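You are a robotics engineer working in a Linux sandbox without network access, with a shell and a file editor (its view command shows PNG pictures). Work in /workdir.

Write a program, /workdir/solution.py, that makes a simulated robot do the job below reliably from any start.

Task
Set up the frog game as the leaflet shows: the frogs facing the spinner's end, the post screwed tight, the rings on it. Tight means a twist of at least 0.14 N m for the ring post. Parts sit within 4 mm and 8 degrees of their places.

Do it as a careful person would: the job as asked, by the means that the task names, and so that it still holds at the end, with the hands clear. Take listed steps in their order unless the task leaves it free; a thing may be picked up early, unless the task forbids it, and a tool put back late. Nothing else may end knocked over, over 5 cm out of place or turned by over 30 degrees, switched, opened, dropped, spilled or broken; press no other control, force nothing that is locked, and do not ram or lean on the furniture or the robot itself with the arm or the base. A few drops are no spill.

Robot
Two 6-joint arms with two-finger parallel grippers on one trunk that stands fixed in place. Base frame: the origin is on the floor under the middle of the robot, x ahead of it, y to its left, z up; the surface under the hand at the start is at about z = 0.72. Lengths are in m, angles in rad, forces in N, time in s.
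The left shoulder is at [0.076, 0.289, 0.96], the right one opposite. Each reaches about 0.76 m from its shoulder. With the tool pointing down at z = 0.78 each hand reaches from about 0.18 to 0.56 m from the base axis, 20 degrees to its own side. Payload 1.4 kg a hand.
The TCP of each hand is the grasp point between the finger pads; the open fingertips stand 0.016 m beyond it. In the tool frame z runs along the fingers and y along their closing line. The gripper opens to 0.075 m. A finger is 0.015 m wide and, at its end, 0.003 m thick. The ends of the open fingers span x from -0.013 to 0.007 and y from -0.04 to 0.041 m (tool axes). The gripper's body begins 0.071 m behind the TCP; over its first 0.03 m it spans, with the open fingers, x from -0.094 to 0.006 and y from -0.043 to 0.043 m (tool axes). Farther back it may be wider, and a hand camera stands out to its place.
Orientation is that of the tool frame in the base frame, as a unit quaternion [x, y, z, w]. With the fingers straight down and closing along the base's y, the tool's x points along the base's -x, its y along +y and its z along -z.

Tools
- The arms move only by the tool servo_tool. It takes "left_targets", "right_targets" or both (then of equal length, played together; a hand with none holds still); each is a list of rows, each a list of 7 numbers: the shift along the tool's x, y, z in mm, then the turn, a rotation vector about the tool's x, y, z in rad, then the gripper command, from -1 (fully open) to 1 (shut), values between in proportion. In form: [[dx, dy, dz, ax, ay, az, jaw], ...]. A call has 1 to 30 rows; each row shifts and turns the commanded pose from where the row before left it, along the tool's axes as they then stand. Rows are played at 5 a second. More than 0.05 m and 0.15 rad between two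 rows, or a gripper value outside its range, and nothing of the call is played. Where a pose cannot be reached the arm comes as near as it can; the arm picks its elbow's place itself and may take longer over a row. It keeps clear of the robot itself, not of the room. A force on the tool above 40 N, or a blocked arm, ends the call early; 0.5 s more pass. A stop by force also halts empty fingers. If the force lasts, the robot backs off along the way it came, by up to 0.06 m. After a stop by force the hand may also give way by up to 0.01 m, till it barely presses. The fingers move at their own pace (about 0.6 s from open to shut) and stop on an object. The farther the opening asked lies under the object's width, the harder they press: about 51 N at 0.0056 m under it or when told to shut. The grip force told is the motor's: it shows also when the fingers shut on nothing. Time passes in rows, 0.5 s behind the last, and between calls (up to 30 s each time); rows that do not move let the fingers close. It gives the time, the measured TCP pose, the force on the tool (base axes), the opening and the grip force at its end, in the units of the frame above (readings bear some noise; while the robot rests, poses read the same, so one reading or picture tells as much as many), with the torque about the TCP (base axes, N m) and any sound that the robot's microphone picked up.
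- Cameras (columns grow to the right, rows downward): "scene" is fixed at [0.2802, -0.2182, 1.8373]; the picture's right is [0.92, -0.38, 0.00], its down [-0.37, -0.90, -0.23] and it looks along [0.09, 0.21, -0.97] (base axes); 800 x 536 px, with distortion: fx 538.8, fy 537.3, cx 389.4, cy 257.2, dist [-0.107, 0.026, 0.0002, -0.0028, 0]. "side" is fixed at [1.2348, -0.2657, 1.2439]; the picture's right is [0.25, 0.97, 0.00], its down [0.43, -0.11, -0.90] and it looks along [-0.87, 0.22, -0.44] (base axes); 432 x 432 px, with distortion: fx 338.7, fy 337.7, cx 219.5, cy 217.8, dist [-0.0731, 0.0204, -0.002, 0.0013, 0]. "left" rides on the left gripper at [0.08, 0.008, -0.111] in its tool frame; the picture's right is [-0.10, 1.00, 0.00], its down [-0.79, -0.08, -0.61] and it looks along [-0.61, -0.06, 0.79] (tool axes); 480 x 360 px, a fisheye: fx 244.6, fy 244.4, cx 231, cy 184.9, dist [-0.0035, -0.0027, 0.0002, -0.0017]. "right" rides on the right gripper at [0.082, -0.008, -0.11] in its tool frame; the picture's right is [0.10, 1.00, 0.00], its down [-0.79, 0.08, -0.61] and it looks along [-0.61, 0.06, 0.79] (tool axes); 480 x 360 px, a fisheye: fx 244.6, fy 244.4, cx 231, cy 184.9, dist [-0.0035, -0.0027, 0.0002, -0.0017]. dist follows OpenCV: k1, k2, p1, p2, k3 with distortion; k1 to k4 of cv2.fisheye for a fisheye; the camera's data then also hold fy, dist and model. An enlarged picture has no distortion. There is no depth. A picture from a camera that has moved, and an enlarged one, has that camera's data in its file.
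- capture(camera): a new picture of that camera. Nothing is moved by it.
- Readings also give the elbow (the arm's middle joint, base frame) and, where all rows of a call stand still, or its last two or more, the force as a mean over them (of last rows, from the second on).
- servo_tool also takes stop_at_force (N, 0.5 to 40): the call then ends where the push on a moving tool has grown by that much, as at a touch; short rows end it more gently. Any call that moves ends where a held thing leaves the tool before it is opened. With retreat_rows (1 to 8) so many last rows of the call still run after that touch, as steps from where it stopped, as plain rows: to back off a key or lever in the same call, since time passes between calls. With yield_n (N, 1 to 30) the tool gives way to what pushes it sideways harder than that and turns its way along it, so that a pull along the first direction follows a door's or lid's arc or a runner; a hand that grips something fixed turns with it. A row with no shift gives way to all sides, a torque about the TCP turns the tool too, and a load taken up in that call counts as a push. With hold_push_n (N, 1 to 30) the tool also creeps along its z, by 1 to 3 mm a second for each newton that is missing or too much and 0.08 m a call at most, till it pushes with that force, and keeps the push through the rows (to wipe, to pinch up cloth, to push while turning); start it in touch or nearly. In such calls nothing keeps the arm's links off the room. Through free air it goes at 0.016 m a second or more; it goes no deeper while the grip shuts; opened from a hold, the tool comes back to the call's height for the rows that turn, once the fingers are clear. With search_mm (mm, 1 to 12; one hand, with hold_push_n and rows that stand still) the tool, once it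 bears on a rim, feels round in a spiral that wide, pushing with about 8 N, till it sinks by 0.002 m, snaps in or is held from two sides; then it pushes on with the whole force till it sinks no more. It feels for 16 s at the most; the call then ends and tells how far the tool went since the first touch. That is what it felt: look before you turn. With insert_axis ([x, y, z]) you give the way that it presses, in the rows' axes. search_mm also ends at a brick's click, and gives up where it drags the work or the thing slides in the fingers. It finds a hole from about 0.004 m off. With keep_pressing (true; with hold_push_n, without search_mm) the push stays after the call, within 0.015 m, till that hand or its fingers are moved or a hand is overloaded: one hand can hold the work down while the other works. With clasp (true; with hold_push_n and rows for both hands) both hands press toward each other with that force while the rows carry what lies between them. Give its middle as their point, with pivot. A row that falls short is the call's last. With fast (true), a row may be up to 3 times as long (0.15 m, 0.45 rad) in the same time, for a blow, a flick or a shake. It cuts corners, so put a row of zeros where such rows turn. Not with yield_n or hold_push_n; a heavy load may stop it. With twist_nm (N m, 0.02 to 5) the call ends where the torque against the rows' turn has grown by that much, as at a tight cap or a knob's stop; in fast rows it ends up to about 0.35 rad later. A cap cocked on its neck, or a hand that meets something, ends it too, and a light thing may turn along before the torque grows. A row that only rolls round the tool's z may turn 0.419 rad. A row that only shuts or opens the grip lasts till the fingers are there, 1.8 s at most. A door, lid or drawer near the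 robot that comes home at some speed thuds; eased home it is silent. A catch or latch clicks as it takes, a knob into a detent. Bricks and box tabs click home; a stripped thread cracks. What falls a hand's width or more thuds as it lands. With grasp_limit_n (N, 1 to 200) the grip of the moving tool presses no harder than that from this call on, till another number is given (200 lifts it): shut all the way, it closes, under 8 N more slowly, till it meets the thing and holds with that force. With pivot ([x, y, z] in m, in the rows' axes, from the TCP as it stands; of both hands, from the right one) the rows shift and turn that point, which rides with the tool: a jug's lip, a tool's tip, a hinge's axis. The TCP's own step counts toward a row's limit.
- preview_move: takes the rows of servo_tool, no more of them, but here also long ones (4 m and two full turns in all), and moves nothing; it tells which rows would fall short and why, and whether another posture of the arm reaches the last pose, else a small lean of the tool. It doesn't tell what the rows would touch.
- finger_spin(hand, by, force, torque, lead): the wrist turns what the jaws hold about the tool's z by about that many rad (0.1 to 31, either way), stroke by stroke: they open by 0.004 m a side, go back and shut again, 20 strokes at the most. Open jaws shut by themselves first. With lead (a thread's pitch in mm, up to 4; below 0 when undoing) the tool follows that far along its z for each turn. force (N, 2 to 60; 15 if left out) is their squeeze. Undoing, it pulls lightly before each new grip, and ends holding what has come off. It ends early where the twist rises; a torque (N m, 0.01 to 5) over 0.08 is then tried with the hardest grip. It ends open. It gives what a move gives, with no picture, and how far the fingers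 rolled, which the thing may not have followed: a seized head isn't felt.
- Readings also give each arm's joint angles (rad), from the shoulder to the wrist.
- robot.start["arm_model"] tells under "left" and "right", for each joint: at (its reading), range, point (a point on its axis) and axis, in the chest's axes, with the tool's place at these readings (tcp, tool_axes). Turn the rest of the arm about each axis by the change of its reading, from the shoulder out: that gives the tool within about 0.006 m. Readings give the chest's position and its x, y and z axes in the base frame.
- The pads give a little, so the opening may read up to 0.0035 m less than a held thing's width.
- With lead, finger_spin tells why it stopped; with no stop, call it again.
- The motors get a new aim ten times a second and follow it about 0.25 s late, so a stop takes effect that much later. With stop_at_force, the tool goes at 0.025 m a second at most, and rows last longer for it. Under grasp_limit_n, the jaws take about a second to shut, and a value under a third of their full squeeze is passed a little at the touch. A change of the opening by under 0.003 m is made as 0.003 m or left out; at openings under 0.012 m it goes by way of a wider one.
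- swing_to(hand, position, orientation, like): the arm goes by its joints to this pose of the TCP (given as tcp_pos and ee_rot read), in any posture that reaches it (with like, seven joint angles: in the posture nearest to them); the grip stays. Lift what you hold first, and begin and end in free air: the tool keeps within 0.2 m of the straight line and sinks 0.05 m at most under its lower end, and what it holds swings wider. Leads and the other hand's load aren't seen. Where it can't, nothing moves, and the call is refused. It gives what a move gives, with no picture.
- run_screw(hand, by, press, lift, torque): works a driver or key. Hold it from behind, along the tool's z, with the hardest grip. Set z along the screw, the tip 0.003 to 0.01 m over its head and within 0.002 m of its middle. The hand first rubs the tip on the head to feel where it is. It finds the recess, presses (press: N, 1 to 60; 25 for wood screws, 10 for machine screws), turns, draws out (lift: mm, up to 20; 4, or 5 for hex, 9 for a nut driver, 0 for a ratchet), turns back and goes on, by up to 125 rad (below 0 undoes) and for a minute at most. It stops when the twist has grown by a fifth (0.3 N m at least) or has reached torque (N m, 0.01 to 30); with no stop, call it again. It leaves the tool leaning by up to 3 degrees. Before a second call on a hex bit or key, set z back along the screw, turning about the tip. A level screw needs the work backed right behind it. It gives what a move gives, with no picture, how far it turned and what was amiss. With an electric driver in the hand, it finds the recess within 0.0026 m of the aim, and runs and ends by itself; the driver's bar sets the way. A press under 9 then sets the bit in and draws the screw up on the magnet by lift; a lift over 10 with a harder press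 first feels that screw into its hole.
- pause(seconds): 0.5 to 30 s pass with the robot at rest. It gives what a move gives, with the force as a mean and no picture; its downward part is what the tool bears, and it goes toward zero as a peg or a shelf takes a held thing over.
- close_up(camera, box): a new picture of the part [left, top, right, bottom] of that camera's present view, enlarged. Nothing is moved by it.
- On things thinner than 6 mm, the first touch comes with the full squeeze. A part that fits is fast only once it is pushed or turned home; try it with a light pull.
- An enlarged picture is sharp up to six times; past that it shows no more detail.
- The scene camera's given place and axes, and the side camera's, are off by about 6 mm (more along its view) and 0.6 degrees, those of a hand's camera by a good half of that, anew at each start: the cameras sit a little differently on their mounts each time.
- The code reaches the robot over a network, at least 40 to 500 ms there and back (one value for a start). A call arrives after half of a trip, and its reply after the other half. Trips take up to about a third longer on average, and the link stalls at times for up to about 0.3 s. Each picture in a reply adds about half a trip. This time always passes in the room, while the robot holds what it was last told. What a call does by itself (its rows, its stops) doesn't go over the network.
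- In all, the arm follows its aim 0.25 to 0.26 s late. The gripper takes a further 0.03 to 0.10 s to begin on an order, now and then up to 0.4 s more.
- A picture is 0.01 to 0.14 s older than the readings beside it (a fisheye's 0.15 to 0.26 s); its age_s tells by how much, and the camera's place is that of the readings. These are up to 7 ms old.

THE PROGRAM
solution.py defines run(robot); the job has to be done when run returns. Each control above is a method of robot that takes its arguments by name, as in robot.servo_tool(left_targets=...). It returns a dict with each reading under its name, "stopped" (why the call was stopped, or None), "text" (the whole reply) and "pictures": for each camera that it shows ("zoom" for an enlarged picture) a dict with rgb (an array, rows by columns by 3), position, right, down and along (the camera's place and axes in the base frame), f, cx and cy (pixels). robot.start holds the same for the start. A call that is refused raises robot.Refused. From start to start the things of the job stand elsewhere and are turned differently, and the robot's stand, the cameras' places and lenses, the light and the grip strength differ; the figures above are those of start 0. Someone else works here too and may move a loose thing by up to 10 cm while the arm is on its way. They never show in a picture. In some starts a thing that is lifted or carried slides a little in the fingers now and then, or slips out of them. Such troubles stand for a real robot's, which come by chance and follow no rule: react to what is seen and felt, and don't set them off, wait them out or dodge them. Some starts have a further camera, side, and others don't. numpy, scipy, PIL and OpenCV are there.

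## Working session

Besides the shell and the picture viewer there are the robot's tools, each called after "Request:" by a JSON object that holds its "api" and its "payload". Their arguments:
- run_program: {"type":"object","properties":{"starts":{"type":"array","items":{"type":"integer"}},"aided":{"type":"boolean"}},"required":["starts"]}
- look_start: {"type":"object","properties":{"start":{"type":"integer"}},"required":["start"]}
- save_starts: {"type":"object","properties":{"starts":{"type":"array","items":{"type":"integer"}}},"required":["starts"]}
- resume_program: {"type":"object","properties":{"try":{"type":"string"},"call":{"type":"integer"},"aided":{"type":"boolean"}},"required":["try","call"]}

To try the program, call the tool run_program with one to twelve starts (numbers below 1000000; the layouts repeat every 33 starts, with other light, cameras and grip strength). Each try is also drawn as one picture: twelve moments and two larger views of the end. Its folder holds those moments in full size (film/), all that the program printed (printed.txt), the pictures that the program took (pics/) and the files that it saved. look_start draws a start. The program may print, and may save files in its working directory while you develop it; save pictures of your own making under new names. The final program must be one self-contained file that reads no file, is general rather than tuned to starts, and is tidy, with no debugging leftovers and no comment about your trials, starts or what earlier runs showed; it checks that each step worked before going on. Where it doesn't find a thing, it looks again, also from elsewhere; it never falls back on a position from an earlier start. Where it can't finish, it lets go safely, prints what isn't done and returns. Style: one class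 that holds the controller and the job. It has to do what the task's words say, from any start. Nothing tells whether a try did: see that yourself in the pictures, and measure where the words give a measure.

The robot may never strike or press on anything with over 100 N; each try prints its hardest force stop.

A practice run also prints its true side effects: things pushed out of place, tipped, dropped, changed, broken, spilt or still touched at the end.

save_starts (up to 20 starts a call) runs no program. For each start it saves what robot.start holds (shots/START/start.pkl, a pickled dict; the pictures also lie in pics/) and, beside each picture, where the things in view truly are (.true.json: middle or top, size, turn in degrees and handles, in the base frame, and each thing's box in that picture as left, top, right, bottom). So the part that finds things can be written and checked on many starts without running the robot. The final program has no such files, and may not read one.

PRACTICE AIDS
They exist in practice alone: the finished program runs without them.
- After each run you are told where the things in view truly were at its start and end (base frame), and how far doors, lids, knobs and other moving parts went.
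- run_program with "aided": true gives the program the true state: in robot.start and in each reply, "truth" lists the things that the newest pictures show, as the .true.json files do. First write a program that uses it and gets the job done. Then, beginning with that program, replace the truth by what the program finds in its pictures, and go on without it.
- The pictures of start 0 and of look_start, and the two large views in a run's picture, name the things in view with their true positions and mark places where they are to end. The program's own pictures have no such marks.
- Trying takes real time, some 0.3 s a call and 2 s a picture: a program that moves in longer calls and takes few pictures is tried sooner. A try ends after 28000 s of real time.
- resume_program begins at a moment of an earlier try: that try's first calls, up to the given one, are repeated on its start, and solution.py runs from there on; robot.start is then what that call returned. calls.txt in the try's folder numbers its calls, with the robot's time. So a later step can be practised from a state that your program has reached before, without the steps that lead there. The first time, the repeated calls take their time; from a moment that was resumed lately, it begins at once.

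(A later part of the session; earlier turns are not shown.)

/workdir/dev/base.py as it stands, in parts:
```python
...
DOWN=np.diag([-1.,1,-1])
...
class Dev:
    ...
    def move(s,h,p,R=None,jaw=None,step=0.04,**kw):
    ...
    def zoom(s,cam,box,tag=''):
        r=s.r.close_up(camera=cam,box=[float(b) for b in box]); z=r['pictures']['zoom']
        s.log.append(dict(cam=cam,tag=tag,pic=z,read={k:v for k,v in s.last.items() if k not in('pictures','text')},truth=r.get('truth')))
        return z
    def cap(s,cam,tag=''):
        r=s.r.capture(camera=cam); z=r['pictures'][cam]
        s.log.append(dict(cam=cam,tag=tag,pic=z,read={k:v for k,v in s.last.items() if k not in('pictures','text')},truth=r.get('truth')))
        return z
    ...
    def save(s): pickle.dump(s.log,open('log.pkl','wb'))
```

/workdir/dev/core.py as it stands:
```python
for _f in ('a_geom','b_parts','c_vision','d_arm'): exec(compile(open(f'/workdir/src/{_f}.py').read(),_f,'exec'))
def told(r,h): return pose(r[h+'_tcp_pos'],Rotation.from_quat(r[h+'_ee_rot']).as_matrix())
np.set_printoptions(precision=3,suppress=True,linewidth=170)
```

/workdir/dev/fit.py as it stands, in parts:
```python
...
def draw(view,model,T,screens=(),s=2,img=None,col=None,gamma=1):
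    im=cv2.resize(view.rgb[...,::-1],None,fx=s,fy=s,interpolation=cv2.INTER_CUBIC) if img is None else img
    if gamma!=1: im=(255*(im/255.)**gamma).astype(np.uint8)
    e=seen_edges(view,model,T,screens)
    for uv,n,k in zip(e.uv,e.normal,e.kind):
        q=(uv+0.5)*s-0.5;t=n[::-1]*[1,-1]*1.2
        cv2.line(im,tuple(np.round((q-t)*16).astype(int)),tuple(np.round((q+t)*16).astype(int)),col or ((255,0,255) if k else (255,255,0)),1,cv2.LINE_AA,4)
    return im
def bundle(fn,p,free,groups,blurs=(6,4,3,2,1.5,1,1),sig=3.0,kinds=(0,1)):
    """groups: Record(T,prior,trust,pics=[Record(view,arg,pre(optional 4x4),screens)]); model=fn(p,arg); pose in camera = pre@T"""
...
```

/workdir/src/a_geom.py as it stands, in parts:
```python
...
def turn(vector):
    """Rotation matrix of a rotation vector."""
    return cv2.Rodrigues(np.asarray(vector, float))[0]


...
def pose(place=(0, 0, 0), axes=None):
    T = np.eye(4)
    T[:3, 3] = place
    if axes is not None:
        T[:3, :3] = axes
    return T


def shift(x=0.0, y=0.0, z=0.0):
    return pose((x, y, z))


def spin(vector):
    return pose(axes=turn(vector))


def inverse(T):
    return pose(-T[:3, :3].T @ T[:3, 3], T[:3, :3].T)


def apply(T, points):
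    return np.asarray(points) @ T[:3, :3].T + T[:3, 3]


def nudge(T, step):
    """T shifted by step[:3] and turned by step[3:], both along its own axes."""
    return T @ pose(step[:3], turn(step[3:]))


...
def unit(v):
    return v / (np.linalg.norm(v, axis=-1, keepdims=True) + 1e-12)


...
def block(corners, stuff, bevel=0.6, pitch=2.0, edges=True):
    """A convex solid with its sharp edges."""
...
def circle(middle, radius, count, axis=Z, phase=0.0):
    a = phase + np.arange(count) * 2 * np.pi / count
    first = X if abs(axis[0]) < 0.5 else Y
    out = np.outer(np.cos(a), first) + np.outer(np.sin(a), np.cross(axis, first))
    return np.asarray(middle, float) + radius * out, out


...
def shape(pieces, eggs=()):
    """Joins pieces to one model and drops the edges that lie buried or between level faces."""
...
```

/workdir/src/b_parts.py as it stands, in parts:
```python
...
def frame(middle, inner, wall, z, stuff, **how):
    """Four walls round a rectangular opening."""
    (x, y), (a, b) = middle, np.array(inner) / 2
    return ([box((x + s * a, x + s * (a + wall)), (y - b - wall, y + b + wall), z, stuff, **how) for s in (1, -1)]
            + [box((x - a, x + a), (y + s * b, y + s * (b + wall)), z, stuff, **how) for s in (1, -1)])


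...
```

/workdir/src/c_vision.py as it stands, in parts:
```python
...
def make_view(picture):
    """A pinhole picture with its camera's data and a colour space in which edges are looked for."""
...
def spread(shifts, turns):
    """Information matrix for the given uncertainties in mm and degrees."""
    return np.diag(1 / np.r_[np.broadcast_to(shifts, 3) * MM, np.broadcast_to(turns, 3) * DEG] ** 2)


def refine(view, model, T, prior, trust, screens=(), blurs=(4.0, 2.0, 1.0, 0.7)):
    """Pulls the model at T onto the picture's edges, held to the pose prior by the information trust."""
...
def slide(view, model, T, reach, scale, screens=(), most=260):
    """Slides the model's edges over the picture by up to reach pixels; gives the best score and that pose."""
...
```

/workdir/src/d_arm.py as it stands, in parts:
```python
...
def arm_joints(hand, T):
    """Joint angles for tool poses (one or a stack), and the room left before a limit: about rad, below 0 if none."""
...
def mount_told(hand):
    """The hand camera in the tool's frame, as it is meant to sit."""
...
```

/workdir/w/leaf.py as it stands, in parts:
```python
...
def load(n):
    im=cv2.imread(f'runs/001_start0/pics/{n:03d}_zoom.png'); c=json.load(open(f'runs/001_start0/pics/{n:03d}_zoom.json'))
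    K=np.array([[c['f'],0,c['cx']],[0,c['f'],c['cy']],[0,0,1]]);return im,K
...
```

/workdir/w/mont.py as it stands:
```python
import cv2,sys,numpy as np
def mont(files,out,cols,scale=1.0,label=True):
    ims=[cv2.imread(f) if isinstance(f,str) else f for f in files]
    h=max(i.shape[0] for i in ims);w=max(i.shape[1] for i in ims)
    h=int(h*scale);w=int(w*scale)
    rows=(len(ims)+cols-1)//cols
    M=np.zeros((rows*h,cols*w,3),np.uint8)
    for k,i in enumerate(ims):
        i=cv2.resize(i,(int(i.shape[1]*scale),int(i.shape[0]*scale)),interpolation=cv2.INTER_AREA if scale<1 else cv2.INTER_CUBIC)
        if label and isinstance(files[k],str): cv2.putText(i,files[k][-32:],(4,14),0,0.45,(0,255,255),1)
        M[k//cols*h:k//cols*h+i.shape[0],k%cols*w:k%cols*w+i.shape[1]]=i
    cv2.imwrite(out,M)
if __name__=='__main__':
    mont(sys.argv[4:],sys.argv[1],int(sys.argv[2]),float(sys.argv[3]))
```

```bash
cd /workdir; cat > w/parts1.py <<'E'
import sys;sys.path.insert(0,'/workdir/dev')
from fit import *
STUFFS.append('pale');HUES['pale']=(82,22)
L=pickle.load(open('runs/004_start0/log.pkl','rb'))
def locate(view,m,T,reach=70,yaws=(-8,-4,0,4,8),scale=3,screens=(),trust=None):
    best=sorted([slide(view,m,nudge(T,np.array([0,0,0,0,0,y*DEG])),reach,scale,screens) for y in yaws],key=lambda b:-b[0])
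    return max([refine(view,m,U,U,spread(20,4) if trust is None else trust,screens,(8,5,3,2,1,0.8)) for sc,U in best[:3]],key=lambda r:r.support)
def prism(poly,y,stuff,**k):return block([(x,yy,z) for x,z in poly for yy in (y-3,y+3)],stuff,**k)
P=dict(low=30,flat=40,ys=80,y1=93,y2=104,y3=112,bx=55,by=90,px=48,pw=5,pt=6,ph=28,pg=3.6)
def fn(p,a=None):
    p=Record(**p);o=[]
    for y in(76,38):o.append(prism([(-91,6),(91,6),(91,50),(-91,50)],y,'blue',pitch=3))
    for y in(0,-38):o.append(prism([(-65,6),(65,6),(65,81),(p.flat,81),(-65,6+p.low)],y,'red',pitch=3))
    h=[(85,0),(85,p.ys),(72,p.y1),(52,p.y2),(27,p.y3)]
    o.append(prism([(s*x,z+6) for x,z in h for s in(1,-1)]+[(0,121)],-76,'yellow',pitch=3))
    o.append(box((-p.bx,p.bx),(-p.by,p.by),(0,6),'pale',pitch=4))
    for y in(76,38,0,-38,-76):
        for s in(1,-1):
            for t in(1,-1):o.append(box((s*p.px-p.pw,s*p.px+p.pw),(y+t*p.pg,y+t*(p.pg+p.pt)),(6,p.ph),'pale',pitch=3))
    return shape(o)
W=pose([0.538,-0.245,0.72],turn(Z*-13*DEG));G=[]
for i in(10,11,12,13,14):
    v=make_view(L[i]['pic']);r=locate(v,fn(P),inverse(v.told)@W,reach=70 if i<13 else 140,scale=3 if i<13 else 6);print(r.support)
    G.append(Record(T=r.T,prior=r.T,trust=spread(10,3),pics=[Record(view=v,arg=None)]))
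P=bundle(fn,P,list(P),G[:3],blurs=(8,6,4,3,2,1.5,1,1),sig=8)
mont([draw(g.pics[0].view,fn(P),g.T,s=1.4) for g in G],'w/m1.png',3)
E
export OMP_NUM_THREADS=1; time python3 w/parts1.py
```

```text
0.6994524488934438
0.6749676843864595
0.6353887140227247
0.5597754783883027
0.6122166822251641
[0.78, 0.86, 0.79]
low=35.89(0.19), flat=39.53(0.50), ys=82.01(0.75), y1=96.84(0.35), y2=106.70(0.20), y3=113.12(0.23), bx=54.82(0.08), by=90.15(0.07), px=49.09(0.05), pw=5.97(0.04), pt=5.65(0.07), ph=27.79(0.15), pg=3.43(0.06)
real	0m22.938s
user	0m20.349s
sys	0m2.584s
```

View /workdir/w/m1.png

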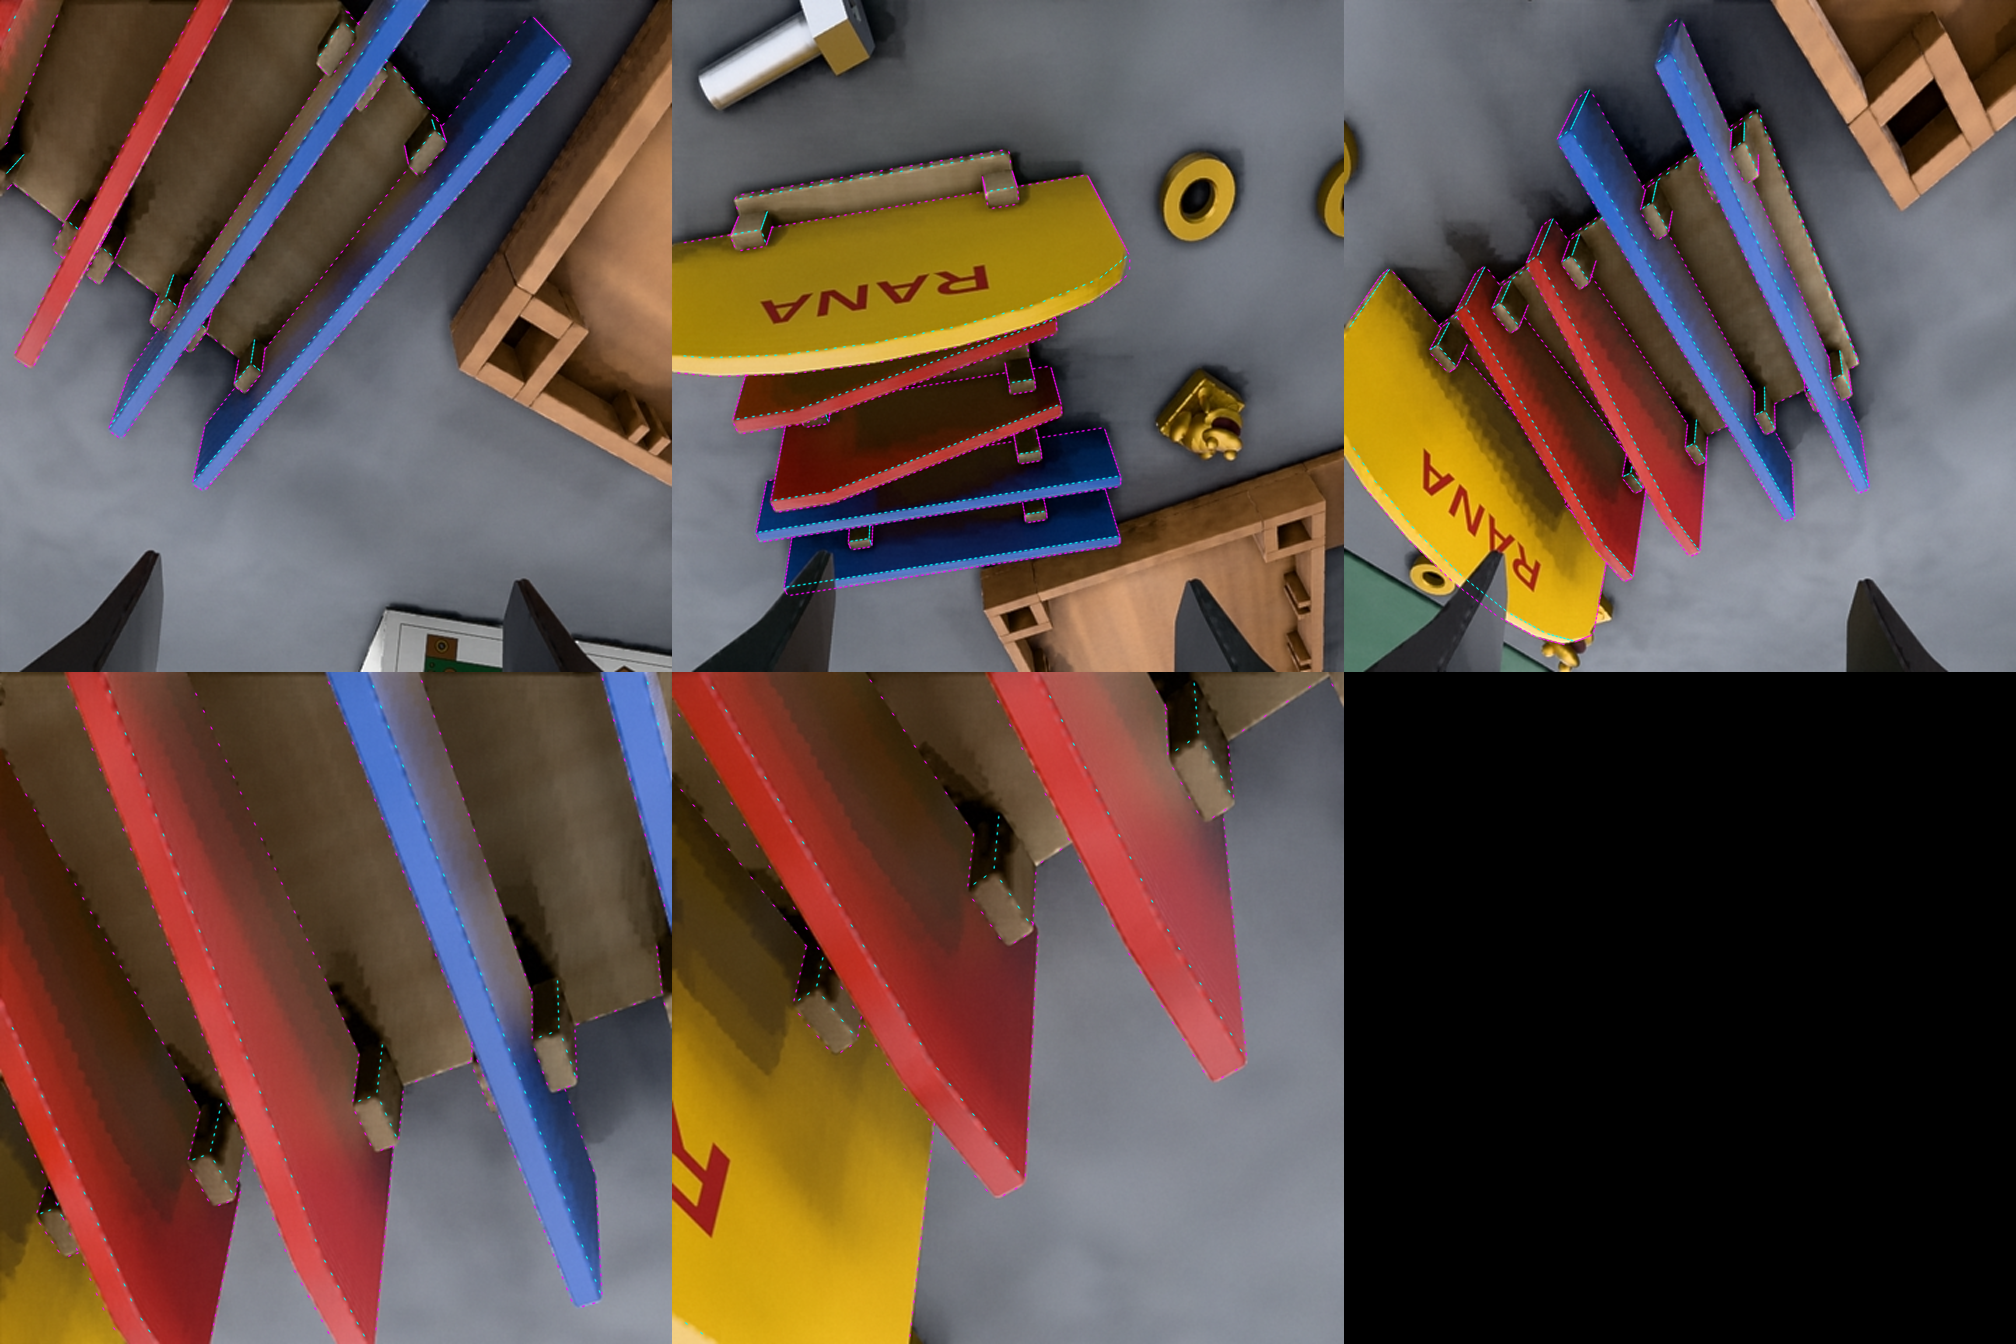

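```bash
cd /workdir; cat >> dev/fit.py <<'E'
def locate(view,m,T,reach=70,yaws=(-8,-4,0,4,8),scale=3,screens=(),trust=None):
    best=sorted([slide(view,m,nudge(T,np.array([0,0,0,0,0,y*DEG])),reach,scale,screens) for y in yaws],key=lambda b:-b[0])
    return max([refine(view,m,U,U,spread(20,4) if trust is None else trust,screens,(8,5,3,2,1,0.8)) for sc,U in best[:3]],key=lambda r:r.support)
E
cat > w/parts2.py <<'E'
import sys;sys.path.insert(0,'/workdir/dev')
from fit import *
STUFFS.append('pale');HUES['pale']=(82,22)
L=pickle.load(open('runs/004_start0/log.pkl','rb'));ims=[]
def job(fn,P,W,ids,free=None,reach=150,scale=6,yaws=(-8,0,8),tr=spread(10,3)):
    G=[]
    for i in ids:
        v=make_view(L[i]['pic']);r=locate(v,fn(P),inverse(v.told)@W,reach=reach,scale=scale,yaws=yaws,trust=tr)
        G.append(Record(T=r.T,prior=r.T,trust=tr,pics=[Record(view=v,arg=None)]))
    P=bundle(fn,P,free or list(P),G,blurs=(8,6,4,3,2,1.5,1,1),sig=4)
    ims.extend(draw(g.pics[0].view,fn(P),g.T,s=1.05) for g in G)
    for g in G:U=g.pics[0].view.told@g.T;print('  ',U[:3,3],U[2,:3])
def spinner(p,a=None):
    p=Record(**p);o=[rod((-27,0,0),(27,0,0),p.r,'steel')]+[rim((s*27,0,0),p.r,'steel',axis=s*X,bevel=0.5) for s in(1,-1)]
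    for a in(45,135):
        R=turn(X*a*DEG);o.append(block(np.array(list(itertools.product((-p.l,p.l),(-p.w,p.w),(-p.t,p.t))))@R.T,'steel',bevel=0.4,pitch=1.5))
    return shape(o)
job(spinner,dict(r=3.2,l=15,w=14,t=1),pose([0.341,-0.357,0.7305],turn(Z*-96*DEG)),(15,17,18))
def ring(p,a=None):
    p=Record(**p);o=[rim((0,0,p.h),14.5,'brass'),rim((0,0,0),14.5,'brass',axis=-Z),rim((0,0,p.h),-p.c,'brass',slope=1,pitch=1.5),rim((0,0,p.h-p.d),-p.i,'brass',pitch=1.5),rim((0,0,p.d),-p.i,'brass',axis=-Z,pitch=1.5)]
    A,B=circle((0,0,0),14.5,12)[0],circle((0,0,0),p.i+.2,12)[0]
    for k in range(12):
        q=np.array([A[k],A[k-1],B[k],B[k-1]]);o.append(block(np.r_[q+Z*p.d*np.array([[0],[0],[1],[1]]),q+Z*(p.h-p.d*np.array([[0],[0],[1],[1]]))],'brass',edges=False))
    return shape(o)
job(ring,dict(h=9,c=8,i=6.7,d=1.3),pose([0.332,-0.254,0.72]),(19,20),yaws=(0,))
def post(p,a=None):
    p=Record(**p);A=circle((0,0,0),p.R,6)[0]
    m=shape([block(np.r_[A,A+p.h*Z],'steel',bevel=0,pitch=1.5),rod(Z*p.h,Z*p.L,p.r,'steel'),rim(Z*p.L,p.r,'steel',bevel=0.6)])
    return m
Pp=dict(R=13,h=16,L=60,r=5.5)
def post_l(p,a=None):
    return post(p)
G=[]
for i in(21,11):
    v=make_view(L[i]['pic']);best=[]
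    for y in range(0,360,8):
        W=pose([0.497,-0.385,0.7312],turn(Z*y*DEG))@spin(Y*np.pi/2)@spin(Z*np.pi/2)@shift(z=-0.02)
        best.append(slide(v,post(Pp),inverse(v.told)@W,200,6 if i==21 else 3))
    best.sort(key=lambda b:-b[0]);r=max([refine(v,post(Pp),U,U,spread(5,6),(),(10,8,5,3,2,1)) for s,U in best[:4]],key=lambda r:r.support)
    G.append(Record(T=r.T,prior=r.T,trust=spread(3,5),pics=[Record(view=v,arg=None)]))
Pp=bundle(post,Pp,list(Pp),G,blurs=(8,6,4,3,2,1.5,1,1),sig=4);ims.extend(draw(g.pics[0].view,post(Pp),g.T,s=1.05) for g in G)
for g in G:U=g.pics[0].view.told@g.T;print('  ',U[:3,3],U[2,:3])
def legs(p,a=None):
    p=Record(**p);o=[box((-p.bx,p.bx),(-p.by,p.by),(0,5),'pale',pitch=4)]
    for x in(-78,-26,26,78):
        o+=frame((x,0),(p.hole,p.hole),p.w,(5,p.H),'pale',pitch=3)+[box((x-9,x+9),(-9,9),(5,5+p.h),'wood'),rod((x,0,5+p.h),(x,0,5+p.k),p.r,'brass',pitch=1),rim((x,0,95),p.tip,'brass')]
    return shape(o)
job(legs,dict(bx=104,by=20,hole=19,w=5,H=25,h=80,k=86,r=4,tip=2),pose([0.2945,0.2495,0.72],turn(Z*-82*DEG)),(30,31),reach=70,scale=3,yaws=(-8,-4,0,4,8))
mont(ims,'w/m1.png',4)
E
export OMP_NUM_THREADS=1; time python3 w/parts2.py
```

```text
[0.77, 0.9, 0.66]
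r=1.83(0.03), l=14.92(0.03), w=12.07(0.03), t=0.48(0.02)
   [ 0.341 -0.363  0.709] [0.049 0.096 0.994]
   [ 0.34  -0.359  0.716] [0.034 0.121 0.992]
   [ 0.351 -0.363  0.727] [-0.039 -0.027  0.999]
[0.88, 0.93]
h=9.03(0.19), c=8.14(0.03), i=6.96(0.07), d=1.25(0.10)
   [ 0.33  -0.248  0.712] [ 0.058 -0.     0.998]
   [ 0.343 -0.249  0.717] [0.091 0.001 0.996]
[0.13, 0.89]
R=14.42(0.22), h=16.94(0.20), L=60.28(0.62), r=3.77(0.05)
   [ 0.51  -0.394  0.75 ] [-0.208  0.977  0.037]
   [ 0.491 -0.387  0.725] [0.434 0.895 0.104]
[0.81, 0.77]
bx=98.45(0.14), by=20.23(0.05), hole=21.69(0.12), w=4.94(0.07), H=21.77(0.21), h=77.28(0.16), k=86.00(4.00), r=3.84(0.05), tip=3.95(0.06)
   [0.311 0.248 0.71 ] [0.002 0.067 0.998]
   [0.315 0.247 0.715] [-0.011  0.084  0.996]
real	0m18.487s
user	0m17.386s
sys	0m1.104s
```

View /workdir/w/m1.png

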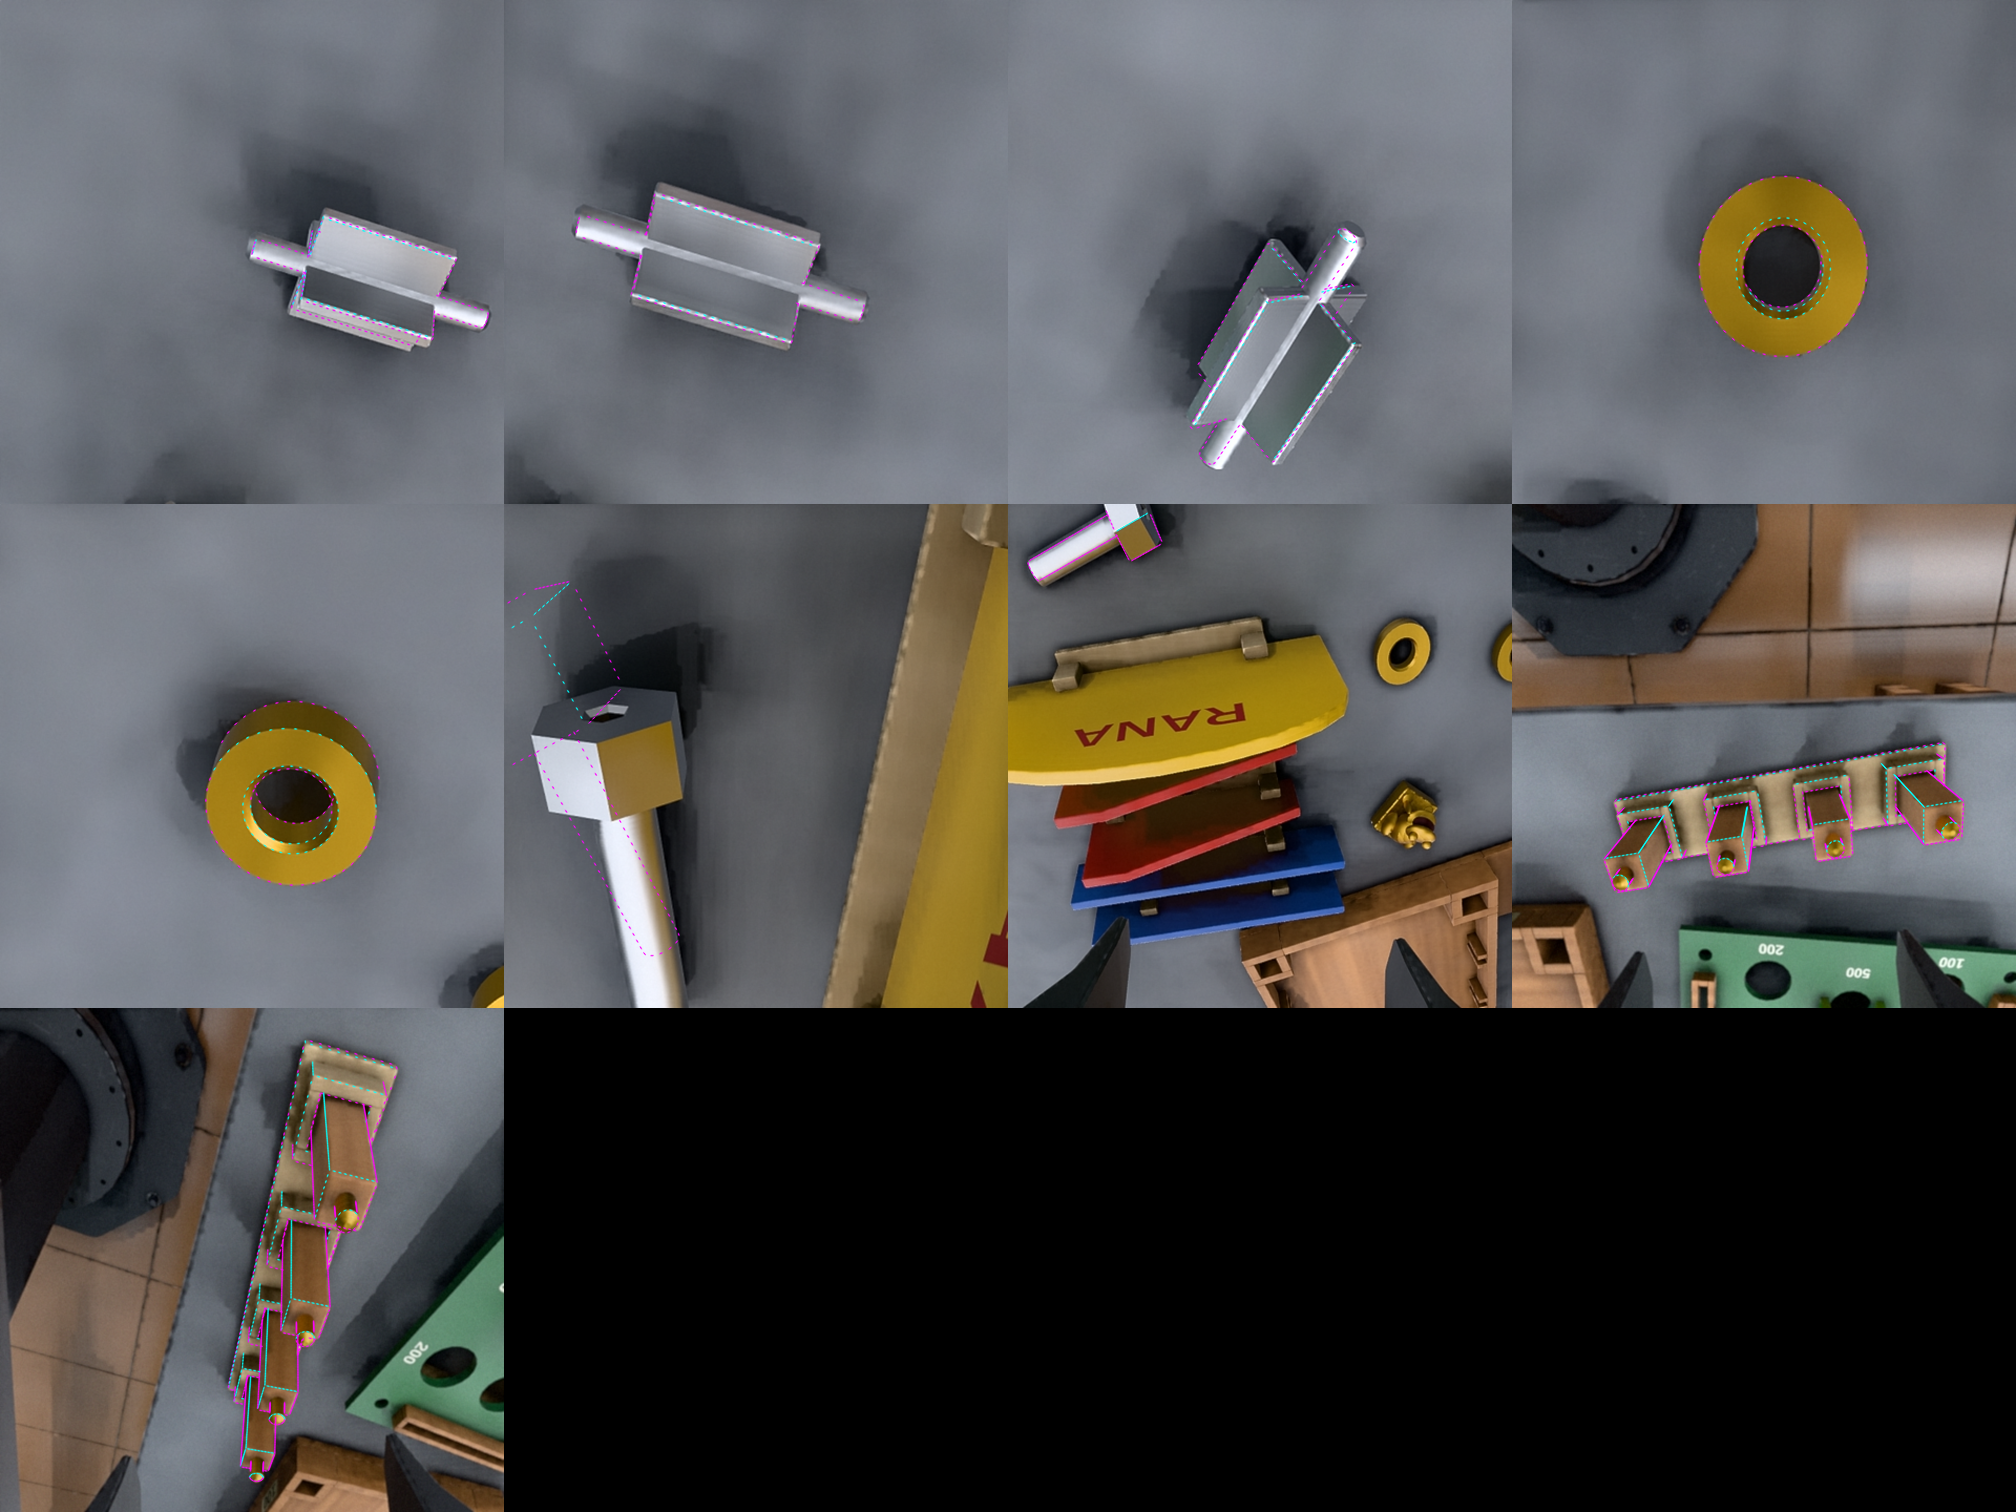

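```bash
cd /workdir; cat w/top.py; python3 - <<'E'
import json
for s in range(12):
    T=json.load(open(f'/workdir/shots/{s}/pics/000_scene.true.json'))['things']
    f=lambda n:[(round(t['centre'][0],2),round(t['centre'][1],2),int(t['yaw'])) for t in T if n in t['name']]
    print(s,'deck',f('deck'),'red',f('red')[:1],'leg',f('leg')[:1],'frogs',f('frog'),'sp',f('spinner'))
E
```

```text
import cv2,numpy as np,pickle,sys
sys.path.insert(0,'w');from mont import mont
ims=[]
for s in range(12):
    st=pickle.load(open(f'shots/{s}/start.pkl','rb'));c=st['pictures']['scene']
    xs=np.arange(0.85,0.15,-0.002);ys=np.arange(0.65,-0.6,-0.002)
    X,Y=np.meshgrid(xs,ys,indexing='ij');P=np.stack([X,Y,np.full_like(X,0.74)],-1).reshape(-1,3)-c['position']
    Q=P@np.array([c['right'],c['down'],c['along']]).T
    uv,_=cv2.projectPoints(Q,np.zeros(3),np.zeros(3),np.array([[c['f'],0,c['cx']],[0,c['fy'],c['cy']],[0,0,1]]),np.array(c['dist'],float))
    uv=uv.reshape(X.shape+(2,)).astype(np.float32)
    im=cv2.remap(c['rgb'][...,::-1],uv[...,0],uv[...,1],cv2.INTER_LINEAR).copy()
    for yb in(0.3,-0.3):
        for r in (0.49,0.6,0.7):cv2.circle(im,(int((0.65-yb)/0.002),int((0.85-0.06)/0.002)),int(r/0.002),(0,0,255) if yb<0 else (255,0,0),1)
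    cv2.putText(im,str(s),(5,20),0,0.7,(255,255,255),2)
    ims.append(im)
mont(ims,'w/m1.png',3)
0 deck [(0.47, 0.29, -96)] red [(0.54, -0.24, -13)] leg [(0.28, 0.33, -82)] frogs [(0.63, -0.41, 162), (0.42, -0.39, 47), (0.41, -0.18, -52)] sp [(0.34, -0.36, -96)]
1 deck [(0.51, 0.35, -82)] red [(0.59, -0.18, -5)] leg [(0.28, 0.4, -92)] frogs [(0.31, -0.32, -48), (0.35, -0.15, 170), (0.29, -0.4, 120)] sp [(0.4, -0.36, -172)]
2 deck [(0.56, 0.41, -95)] red [(0.64, -0.13, 1)] leg [(0.39, 0.41, -105)] frogs [(0.51, -0.15, -78), (0.32, 0.11, 3), (0.59, -0.34, -114)] sp [(0.41, -0.1, -135)]
3 deck [(0.45, 0.38, -99)] red [(0.49, -0.15, 4)] leg [(0.27, 0.44, -98)] frogs [(0.48, -0.38, -111), (0.22, -0.11, 173), (0.31, -0.12, 2)] sp [(0.37, -0.37, -75)]
4 deck [(0.54, 0.42, -86)] red [(0.65, -0.17, 13)] leg [(0.38, 0.48, -93)] frogs [(0.48, -0.14, 7), (0.6, -0.34, 101), (0.52, -0.25, 94)] sp [(0.39, -0.37, 69)]
5 deck [(0.56, 0.44, -93)] red [(0.58, -0.08, 5)] leg [(0.37, 0.5, -83)] frogs [(0.43, -0.2, 140), (0.35, -0.32, 122), (0.41, -0.3, -144)] sp [(0.52, -0.27, 117)]
6 deck [(0.55, 0.32, -96)] red [(0.59, -0.26, -20)] leg [(0.39, 0.37, -90)] frogs [(0.36, -0.17, -111), (0.68, -0.05, -72), (0.32, -0.09, -98)] sp [(0.36, -0.34, -115)]
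7 deck [(0.53, 0.47, -95)] red [(0.61, -0.1, 3)] leg [(0.37, 0.52, -89)] frogs [(0.38, -0.03, -131), (0.46, -0.25, 21), (0.39, -0.17, -29)] sp [(0.57, -0.26, 8)]
8 deck [(0.49, 0.41, -101)] red [(0.49, -0.14, 4)] leg [(0.33, 0.48, -87)] frogs [(0.36, -0.27, -66), (0.44, -0.3, 81), (0.36, -0.17, -161)] sp [(0.28, -0.32, -77)]
9 deck [(0.49, 0.29, -80)] red [(0.56, -0.28, -10)] leg [(0.28, 0.35, -90)] frogs [(0.61, -0.11, -70), (0.38, -0.29, 119), (0.3, -0.33, 72)] sp [(0.34, -0.22, 139)]
10 deck [(0.54, 0.31, -90)] red [(0.57, -0.18, 0)] leg [(0.39, 0.37, -86)] frogs [(0.34, -0.38, 124), (0.39, -0.21, -119), (0.47, -0.36, -55)] sp [(0.47, -0.19, -122)]
11 deck [(0.58, 0.27, -99)] red [(0.69, -0.27, 17)] leg [(0.39, 0.38, -79)] frogs [(0.43, -0.2, 167), (0.38, -0.4, -102), (0.55, -0.37, -158)] sp [(0.61, -0.46, -149)]
```

```bash
cd /workdir; cat > solution.py <<'E'
import sys,pickle,time; sys.path.insert(0,'/workdir/dev')
from base import Dev
from core import *
def run(robot):
    d=Dev(robot); h='right'
    d.move('left',[0.25,0.55,1.0],DOWN)
    M=mount_told(h)
    def look(target,dist,yaw,tilt,half,tag):
        R=turn(Z*yaw)@turn(-Y*tilt)@DOWN
        ray=unit(np.array([-0.36,0.04,0.93]))
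        T=pose(np.array(target)-R@(M[:3,3]+ray*dist),R)
        q,room=arm_joints(h,T)
        if room<0.05: print('skip',tag,yaw,tilt);return
        d.move(h,T[:3,3],R);time.sleep(0.3)
        p=apply(inverse(told(d.last,h)@M),target);r=np.hypot(*p[:2]);uv=np.array([231,185])+244.6*np.arctan2(r,p[2])*p[:2]/r
        d.zoom(h,[uv[0]-half,uv[1]-half,uv[0]+half,uv[1]+half],tag)
    for yaw,tilt in((-1.6,0.5),(-0.8,-0.3),(0,0.0),(0.8,0.2),(1.6,0.55)):
        look([0.308,-0.32,0.75],0.24,yaw,tilt,55,'large')
    for yaw,tilt in((2.0,0.55),(1.2,0.1),(0.5,-0.3),(0.0,0.3),(-1.0,0.55)):
        look([0.353,-0.15,0.742],0.24,yaw,tilt,48,'small')
    look([0.588,-0.261,0.79],0.33,1.3,0.4,85,'yellow')
    look([0.70,0.15,0.8],0.55,0.9,0.7,115,'leaflet')
    d.move(h,[0.25,-0.55,1.0],DOWN)
    d.cap('scene','scene')
    d.save()
    h='left'
    d.move(h,[0.35,0.1,0.95],DOWN);M=mount_told(h)
    for yaw,tilt,half,tag,tg in((0,0.45,50,'legtop',[0.279,0.246,0.79]),(0.7,0.6,110,'deckstand',[0.506,0.348,0.74])):
        look(tg,0.2 if tag=='legtop' else 0.33,yaw,tilt,half,tag)
    d.save()
    R=turn(-Y*0.2)@DOWN
    d.move(h,[0.47,0.05,0.9],R,jaw=1);d.move(h,[0.47,0.05,0.76],R,jaw=1)
    d.move(h,[0.335,0.05,0.76],R,step=0.01);print(d.last['left_tcp_pos'],d.last['left_contact_force'])
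    d.move(h,[0.38,0.05,0.765],R);d.move(h,[0.38,0.05,0.9],R);d.move(h,[0.25,0.55,1.0],DOWN)
    d.cap('scene','scene')
    d.save()
E
```

```text
(no output)
```

Request:
{"api": "run_program", "payload": {"starts": [1]}}

```text
start 1: the program crashed; ended at 36 s after 21 calls; force stops 0; side effects: none; picture: runs/009_start1/film.png
truly, at the start (base frame, m): green game deck middle [0.506, 0.348, 0.76], turned -82.0 degrees; blue lane divider middle [0.601, -0.109, 0.748], turned -5.0 degrees; red side board middle [0.595, -0.185, 0.763], turned -5.0 degrees; blue lane divider middle [0.598, -0.147, 0.748], turned -5.0 degrees; red side board middle [0.591, -0.223, 0.763], turned -5.0 degrees; yellow back board middle [0.588, -0.261, 0.783], turned -5.0 degrees; game leg middle [0.283, 0.402, 0.77], turned -92.0 degrees; game leg middle [0.282, 0.35, 0.77], turned -92.0 degrees; game leg middle [0.28, 0.298, 0.77], turned -92.0 degrees; game leg middle [0.279, 0.246, 0.77], turned -92.0 degrees; large brass frog middle [0.308, -0.32, 0.749], turned -48.0 degrees; small brass frog middle [0.353, -0.15, 0.742], turned 170.0 degrees; small brass frog middle [0.291, -0.396, 0.742], turned 120.0 degrees; paddle spinner middle [0.404, -0.356, 0.73], turned -172.0 degrees; brass throwing ring middle [0.449, -0.219, 0.724], turned -43.0 degrees; brass throwing ring middle [0.498, -0.402, 0.724], turned -103.0 degrees
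truly, at the end (base frame, m): green game deck middle [0.506, 0.348, 0.76], turned -82.0 degrees; blue lane divider middle [0.601, -0.109, 0.748], turned -5.0 degrees; red side board middle [0.595, -0.185, 0.763], turned -5.0 degrees; blue lane divider middle [0.598, -0.147, 0.748], turned -5.0 degrees; red side board middle [0.591, -0.223, 0.763], turned -5.0 degrees; yellow back board middle [0.588, -0.261, 0.783], turned -5.0 degrees; game leg middle [0.283, 0.402, 0.77], turned -92.0 degrees; game leg middle [0.282, 0.35, 0.77], turned -92.0 degrees; game leg middle [0.28, 0.298, 0.77], turned -92.0 degrees; game leg middle [0.279, 0.246, 0.77], turned -92.0 degrees; large brass frog middle [0.308, -0.32, 0.749], turned -48.0 degrees; small brass frog middle [0.353, -0.15, 0.742], turned 170.0 degrees; small brass frog middle [0.291, -0.396, 0.742], turned 120.0 degrees; paddle spinner middle [0.404, -0.356, 0.73], turned -172.0 degrees; brass throwing ring middle [0.449, -0.219, 0.724], turned -43.0 degrees; brass throwing ring middle [0.498, -0.402, 0.724], turned -103.0 degrees
skip large 1.6 0.55
skip yellow 1.3 0.4
Traceback (most recent call last):
  File "solution.py", line 22, in run
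    look([0.70,0.15,0.8],0.55,0.9,0.7,115,'leaflet')
    ~~~~^^^^^^^^^^^^^^^^^^^^^^^^^^^^^^^^^^^^^^^^^^^^
  File "solution.py", line 16, in look
    d.zoom(h,[uv[0]-half,uv[1]-half,uv[0]+half,uv[1]+half],tag)
    ~~~~~~^^^^^^^^^^^^^^^^^^^^^^^^^^^^^^^^^^^^^^^^^^^^^^^^^^^^^
  File "/workdir/dev/base.py", line 32, in zoom
    r=s.r.close_up(camera=cam,box=[float(b) for b in box]); z=r['pictures']['zoom']
Refused: -0.30352549643157545 is not a number from 0 to 360
```

```bash
cd /workdir; ls runs/009_start1/pics | tr '\n' ' '; python3 w/mont.py w/m1.png 5 0.85 runs/009_start1/pics/*zoom.png
```

```text
000_left.json 000_left.png 000_right.json 000_right.png 000_scene.json 000_scene.png 000_side.json 000_side.png 004_zoom.json 004_zoom.png 006_zoom.json 006_zoom.png 009_zoom.json 009_zoom.png 011_zoom.json 011_zoom.png 014_zoom.json 014_zoom.png 016_zoom.json 016_zoom.png 019_zoom.json 019_zoom.png 021_zoom.json 021_zoom.png 024_zoom.json 024_zoom.png 
```

View /workdir/w/m1.png

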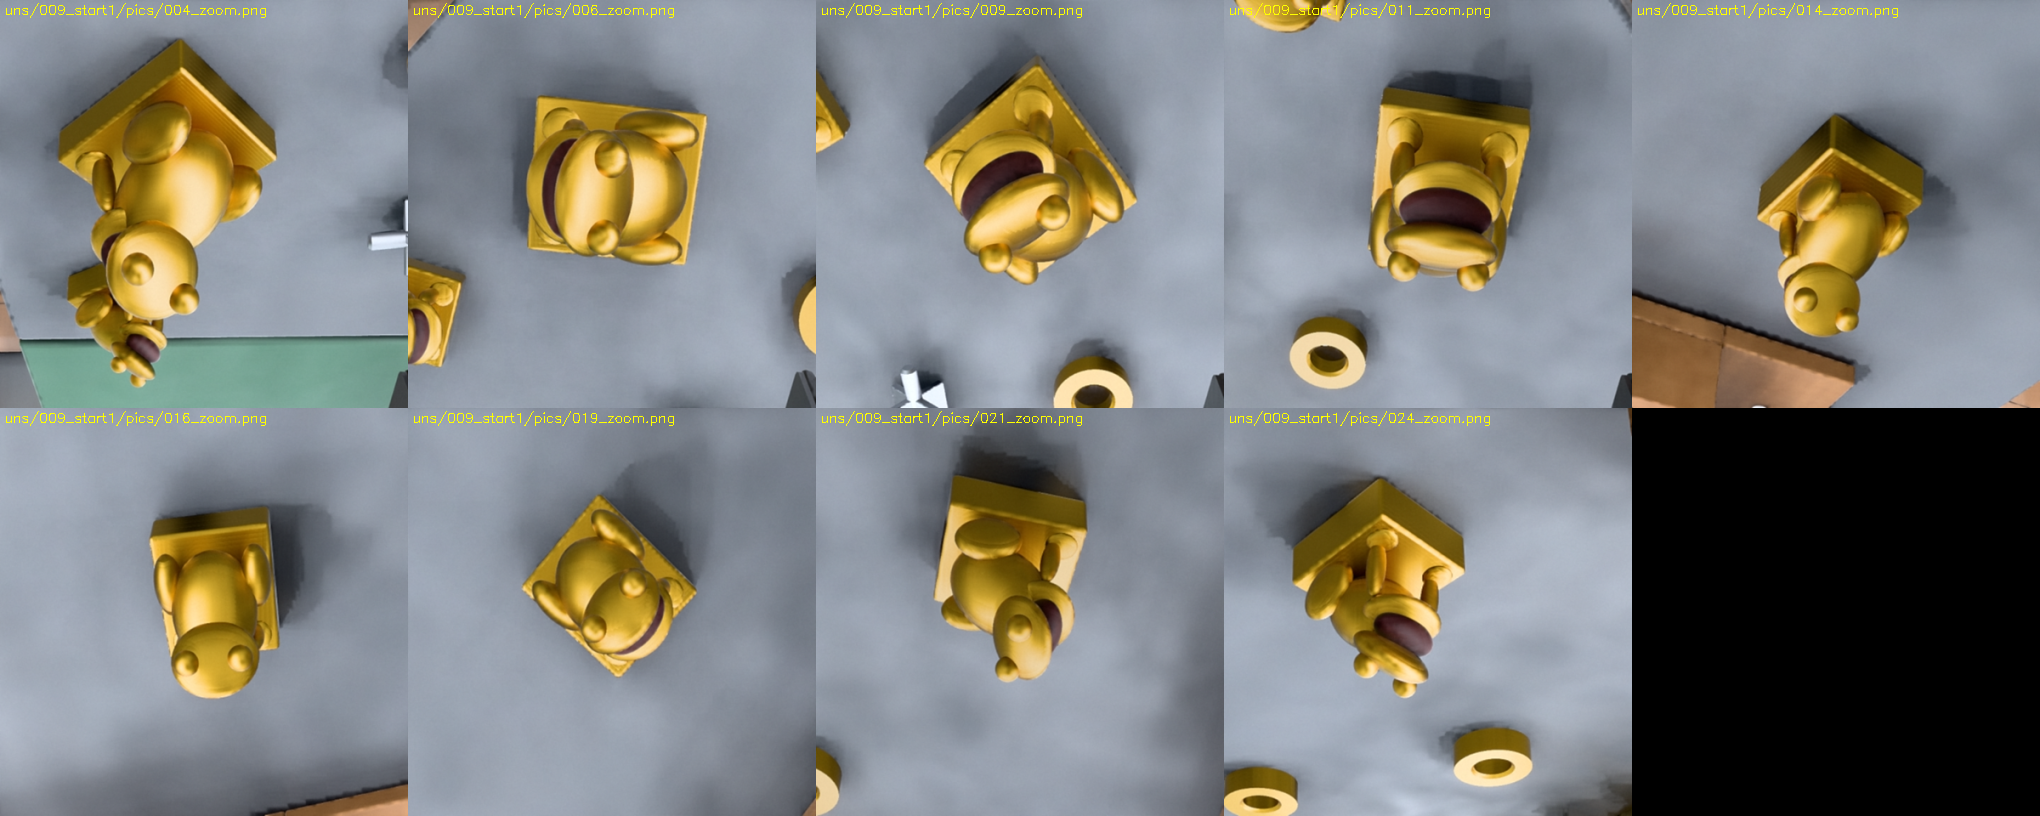

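```bash
cd /workdir; cat >> dev/fit.py <<'E'
import json,glob
def load_pic(png):
    p=json.load(open(png[:-4]+'.json'));p['rgb']=cv2.imread(png)[...,::-1].copy();return p
E
cat > w/frog.py <<'E'
import sys;sys.path.insert(0,'/workdir/dev')
from fit import *
P=dict(h=12,by=2,bz=10,ba=10.5,bb=13.5,bc=9,bl=-35,hy=-6,hz=25,ha=10.5,hb=9.5,hc=4,hl=-25,jy=-8,jz=17.5,ja=10.5,jb=9,jc=3.2,jl=8,ex=6,ey=-5,ez=28,er=3,tx=10.5,ty=8,tz=5,ta=3.5,tb=7.5,tc=5,tl=0,fx=9,fy=-11.5,fr=3.5,lx=8,ly=-9.5,lz=7,lr=2,ll=7)
def fn(p,k):
    p=Record(**p);E=[((0,p.by,p.bz),(p.ba,p.bb,p.bc),p.bl),((0,p.hy,p.hz),(p.ha,p.hb,p.hc),p.hl),((0,p.jy,p.jz),(p.ja,p.jb,p.jc),p.jl)]
    for s in(1,-1):E+=[((s*p.ex,p.ey,p.ez),(p.er,)*3,0),((s*p.tx,p.ty,p.tz),(p.ta,p.tb,p.tc),p.tl),((s*p.lx,p.ly,p.lz),(p.lr,p.lr,p.ll),0)]
    w,d=(15,17) if k==1 else (22,25)
    return shape([box((-w,w),(-d,d),(0,p.h),'brass',pitch=1.2)],[(np.array(m)*k+Z*p.h,np.array(r)*k,(l,0,0)) for m,r,l in E])
G=[]
for i,f in enumerate(sorted(glob.glob('runs/009_start1/pics/*zoom.png'))):
    v=make_view(load_pic(f));k=1.467 if i<4 else 1
    best=[]
    for fl in(0,180):
        W=pose([0.308,-0.32,0.72],turn(Z*(fl-48)*DEG)) if i<4 else pose([0.353,-0.15,0.72],turn(Z*(fl+170)*DEG))
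        best.append((locate(v,fn(P,k),inverse(v.told)@W,reach=120,scale=5,yaws=(-6,0,6),trust=spread(8,2)),fl))
    r,fl=max(best,key=lambda b:b[0].support);print(fl,[round(b[0].support,2) for b in best])
    G.append(Record(T=r.T,prior=r.T,trust=spread(10,3),pics=[Record(view=v,arg=k)]))
free=[k for k in P if k not in('fx','fy','fr')]
P=bundle(fn,P,free,G,blurs=(8,8,6,6,4,4,3,2,1.5,1,1),sig=4)
mont([draw(g.pics[0].view,fn(P,g.pics[0].arg),g.T,s=1.4)[:520,50:620] for g in G],'w/m1.png',3)
E
export OMP_NUM_THREADS=1; time python3 w/frog.py
```

```text
0 [0.61, 0.51]
0 [0.61, 0.52]
0 [0.44, 0.36]
0 [0.59, 0.57]
0 [0.61, 0.56]
0 [0.65, 0.55]
0 [0.67, 0.54]
0 [0.66, 0.54]
0 [0.62, 0.52]
[0.81, 0.87, 0.61, 0.8, 0.79, 0.83, 0.88, 0.79, 0.76]
h=11.74(0.05), by=1.36(0.07), bz=10.43(0.09), ba=10.84(0.03), bb=14.07(0.11), bc=9.00(0.08), bl=-29.88(0.70), hy=-6.63(0.05), hz=23.08(0.08), ha=10.97(0.04), hb=9.86(0.04), hc=7.03(0.13), hl=-18.95(1.03), jy=-7.22(0.08), jz=18.73(0.21), ja=10.75(0.05), jb=9.49(0.08), jc=6.25(0.40), jl=3.29(2.32), ex=6.90(0.08), ey=-4.76(0.07), ez=25.56(0.10), er=4.01(0.07), tx=10.98(0.02), ty=6.83(0.03), tz=5.83(0.05), ta=3.61(0.03), tb=8.33(0.03), tc=5.96(0.06), tl=14.73(0.89), lx=9.35(0.03), ly=-9.02(0.03), lz=6.21(0.07), lr=2.27(0.03), ll=7.13(0.09)
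real	0m32.214s
user	0m31.996s
sys	0m0.224s
```

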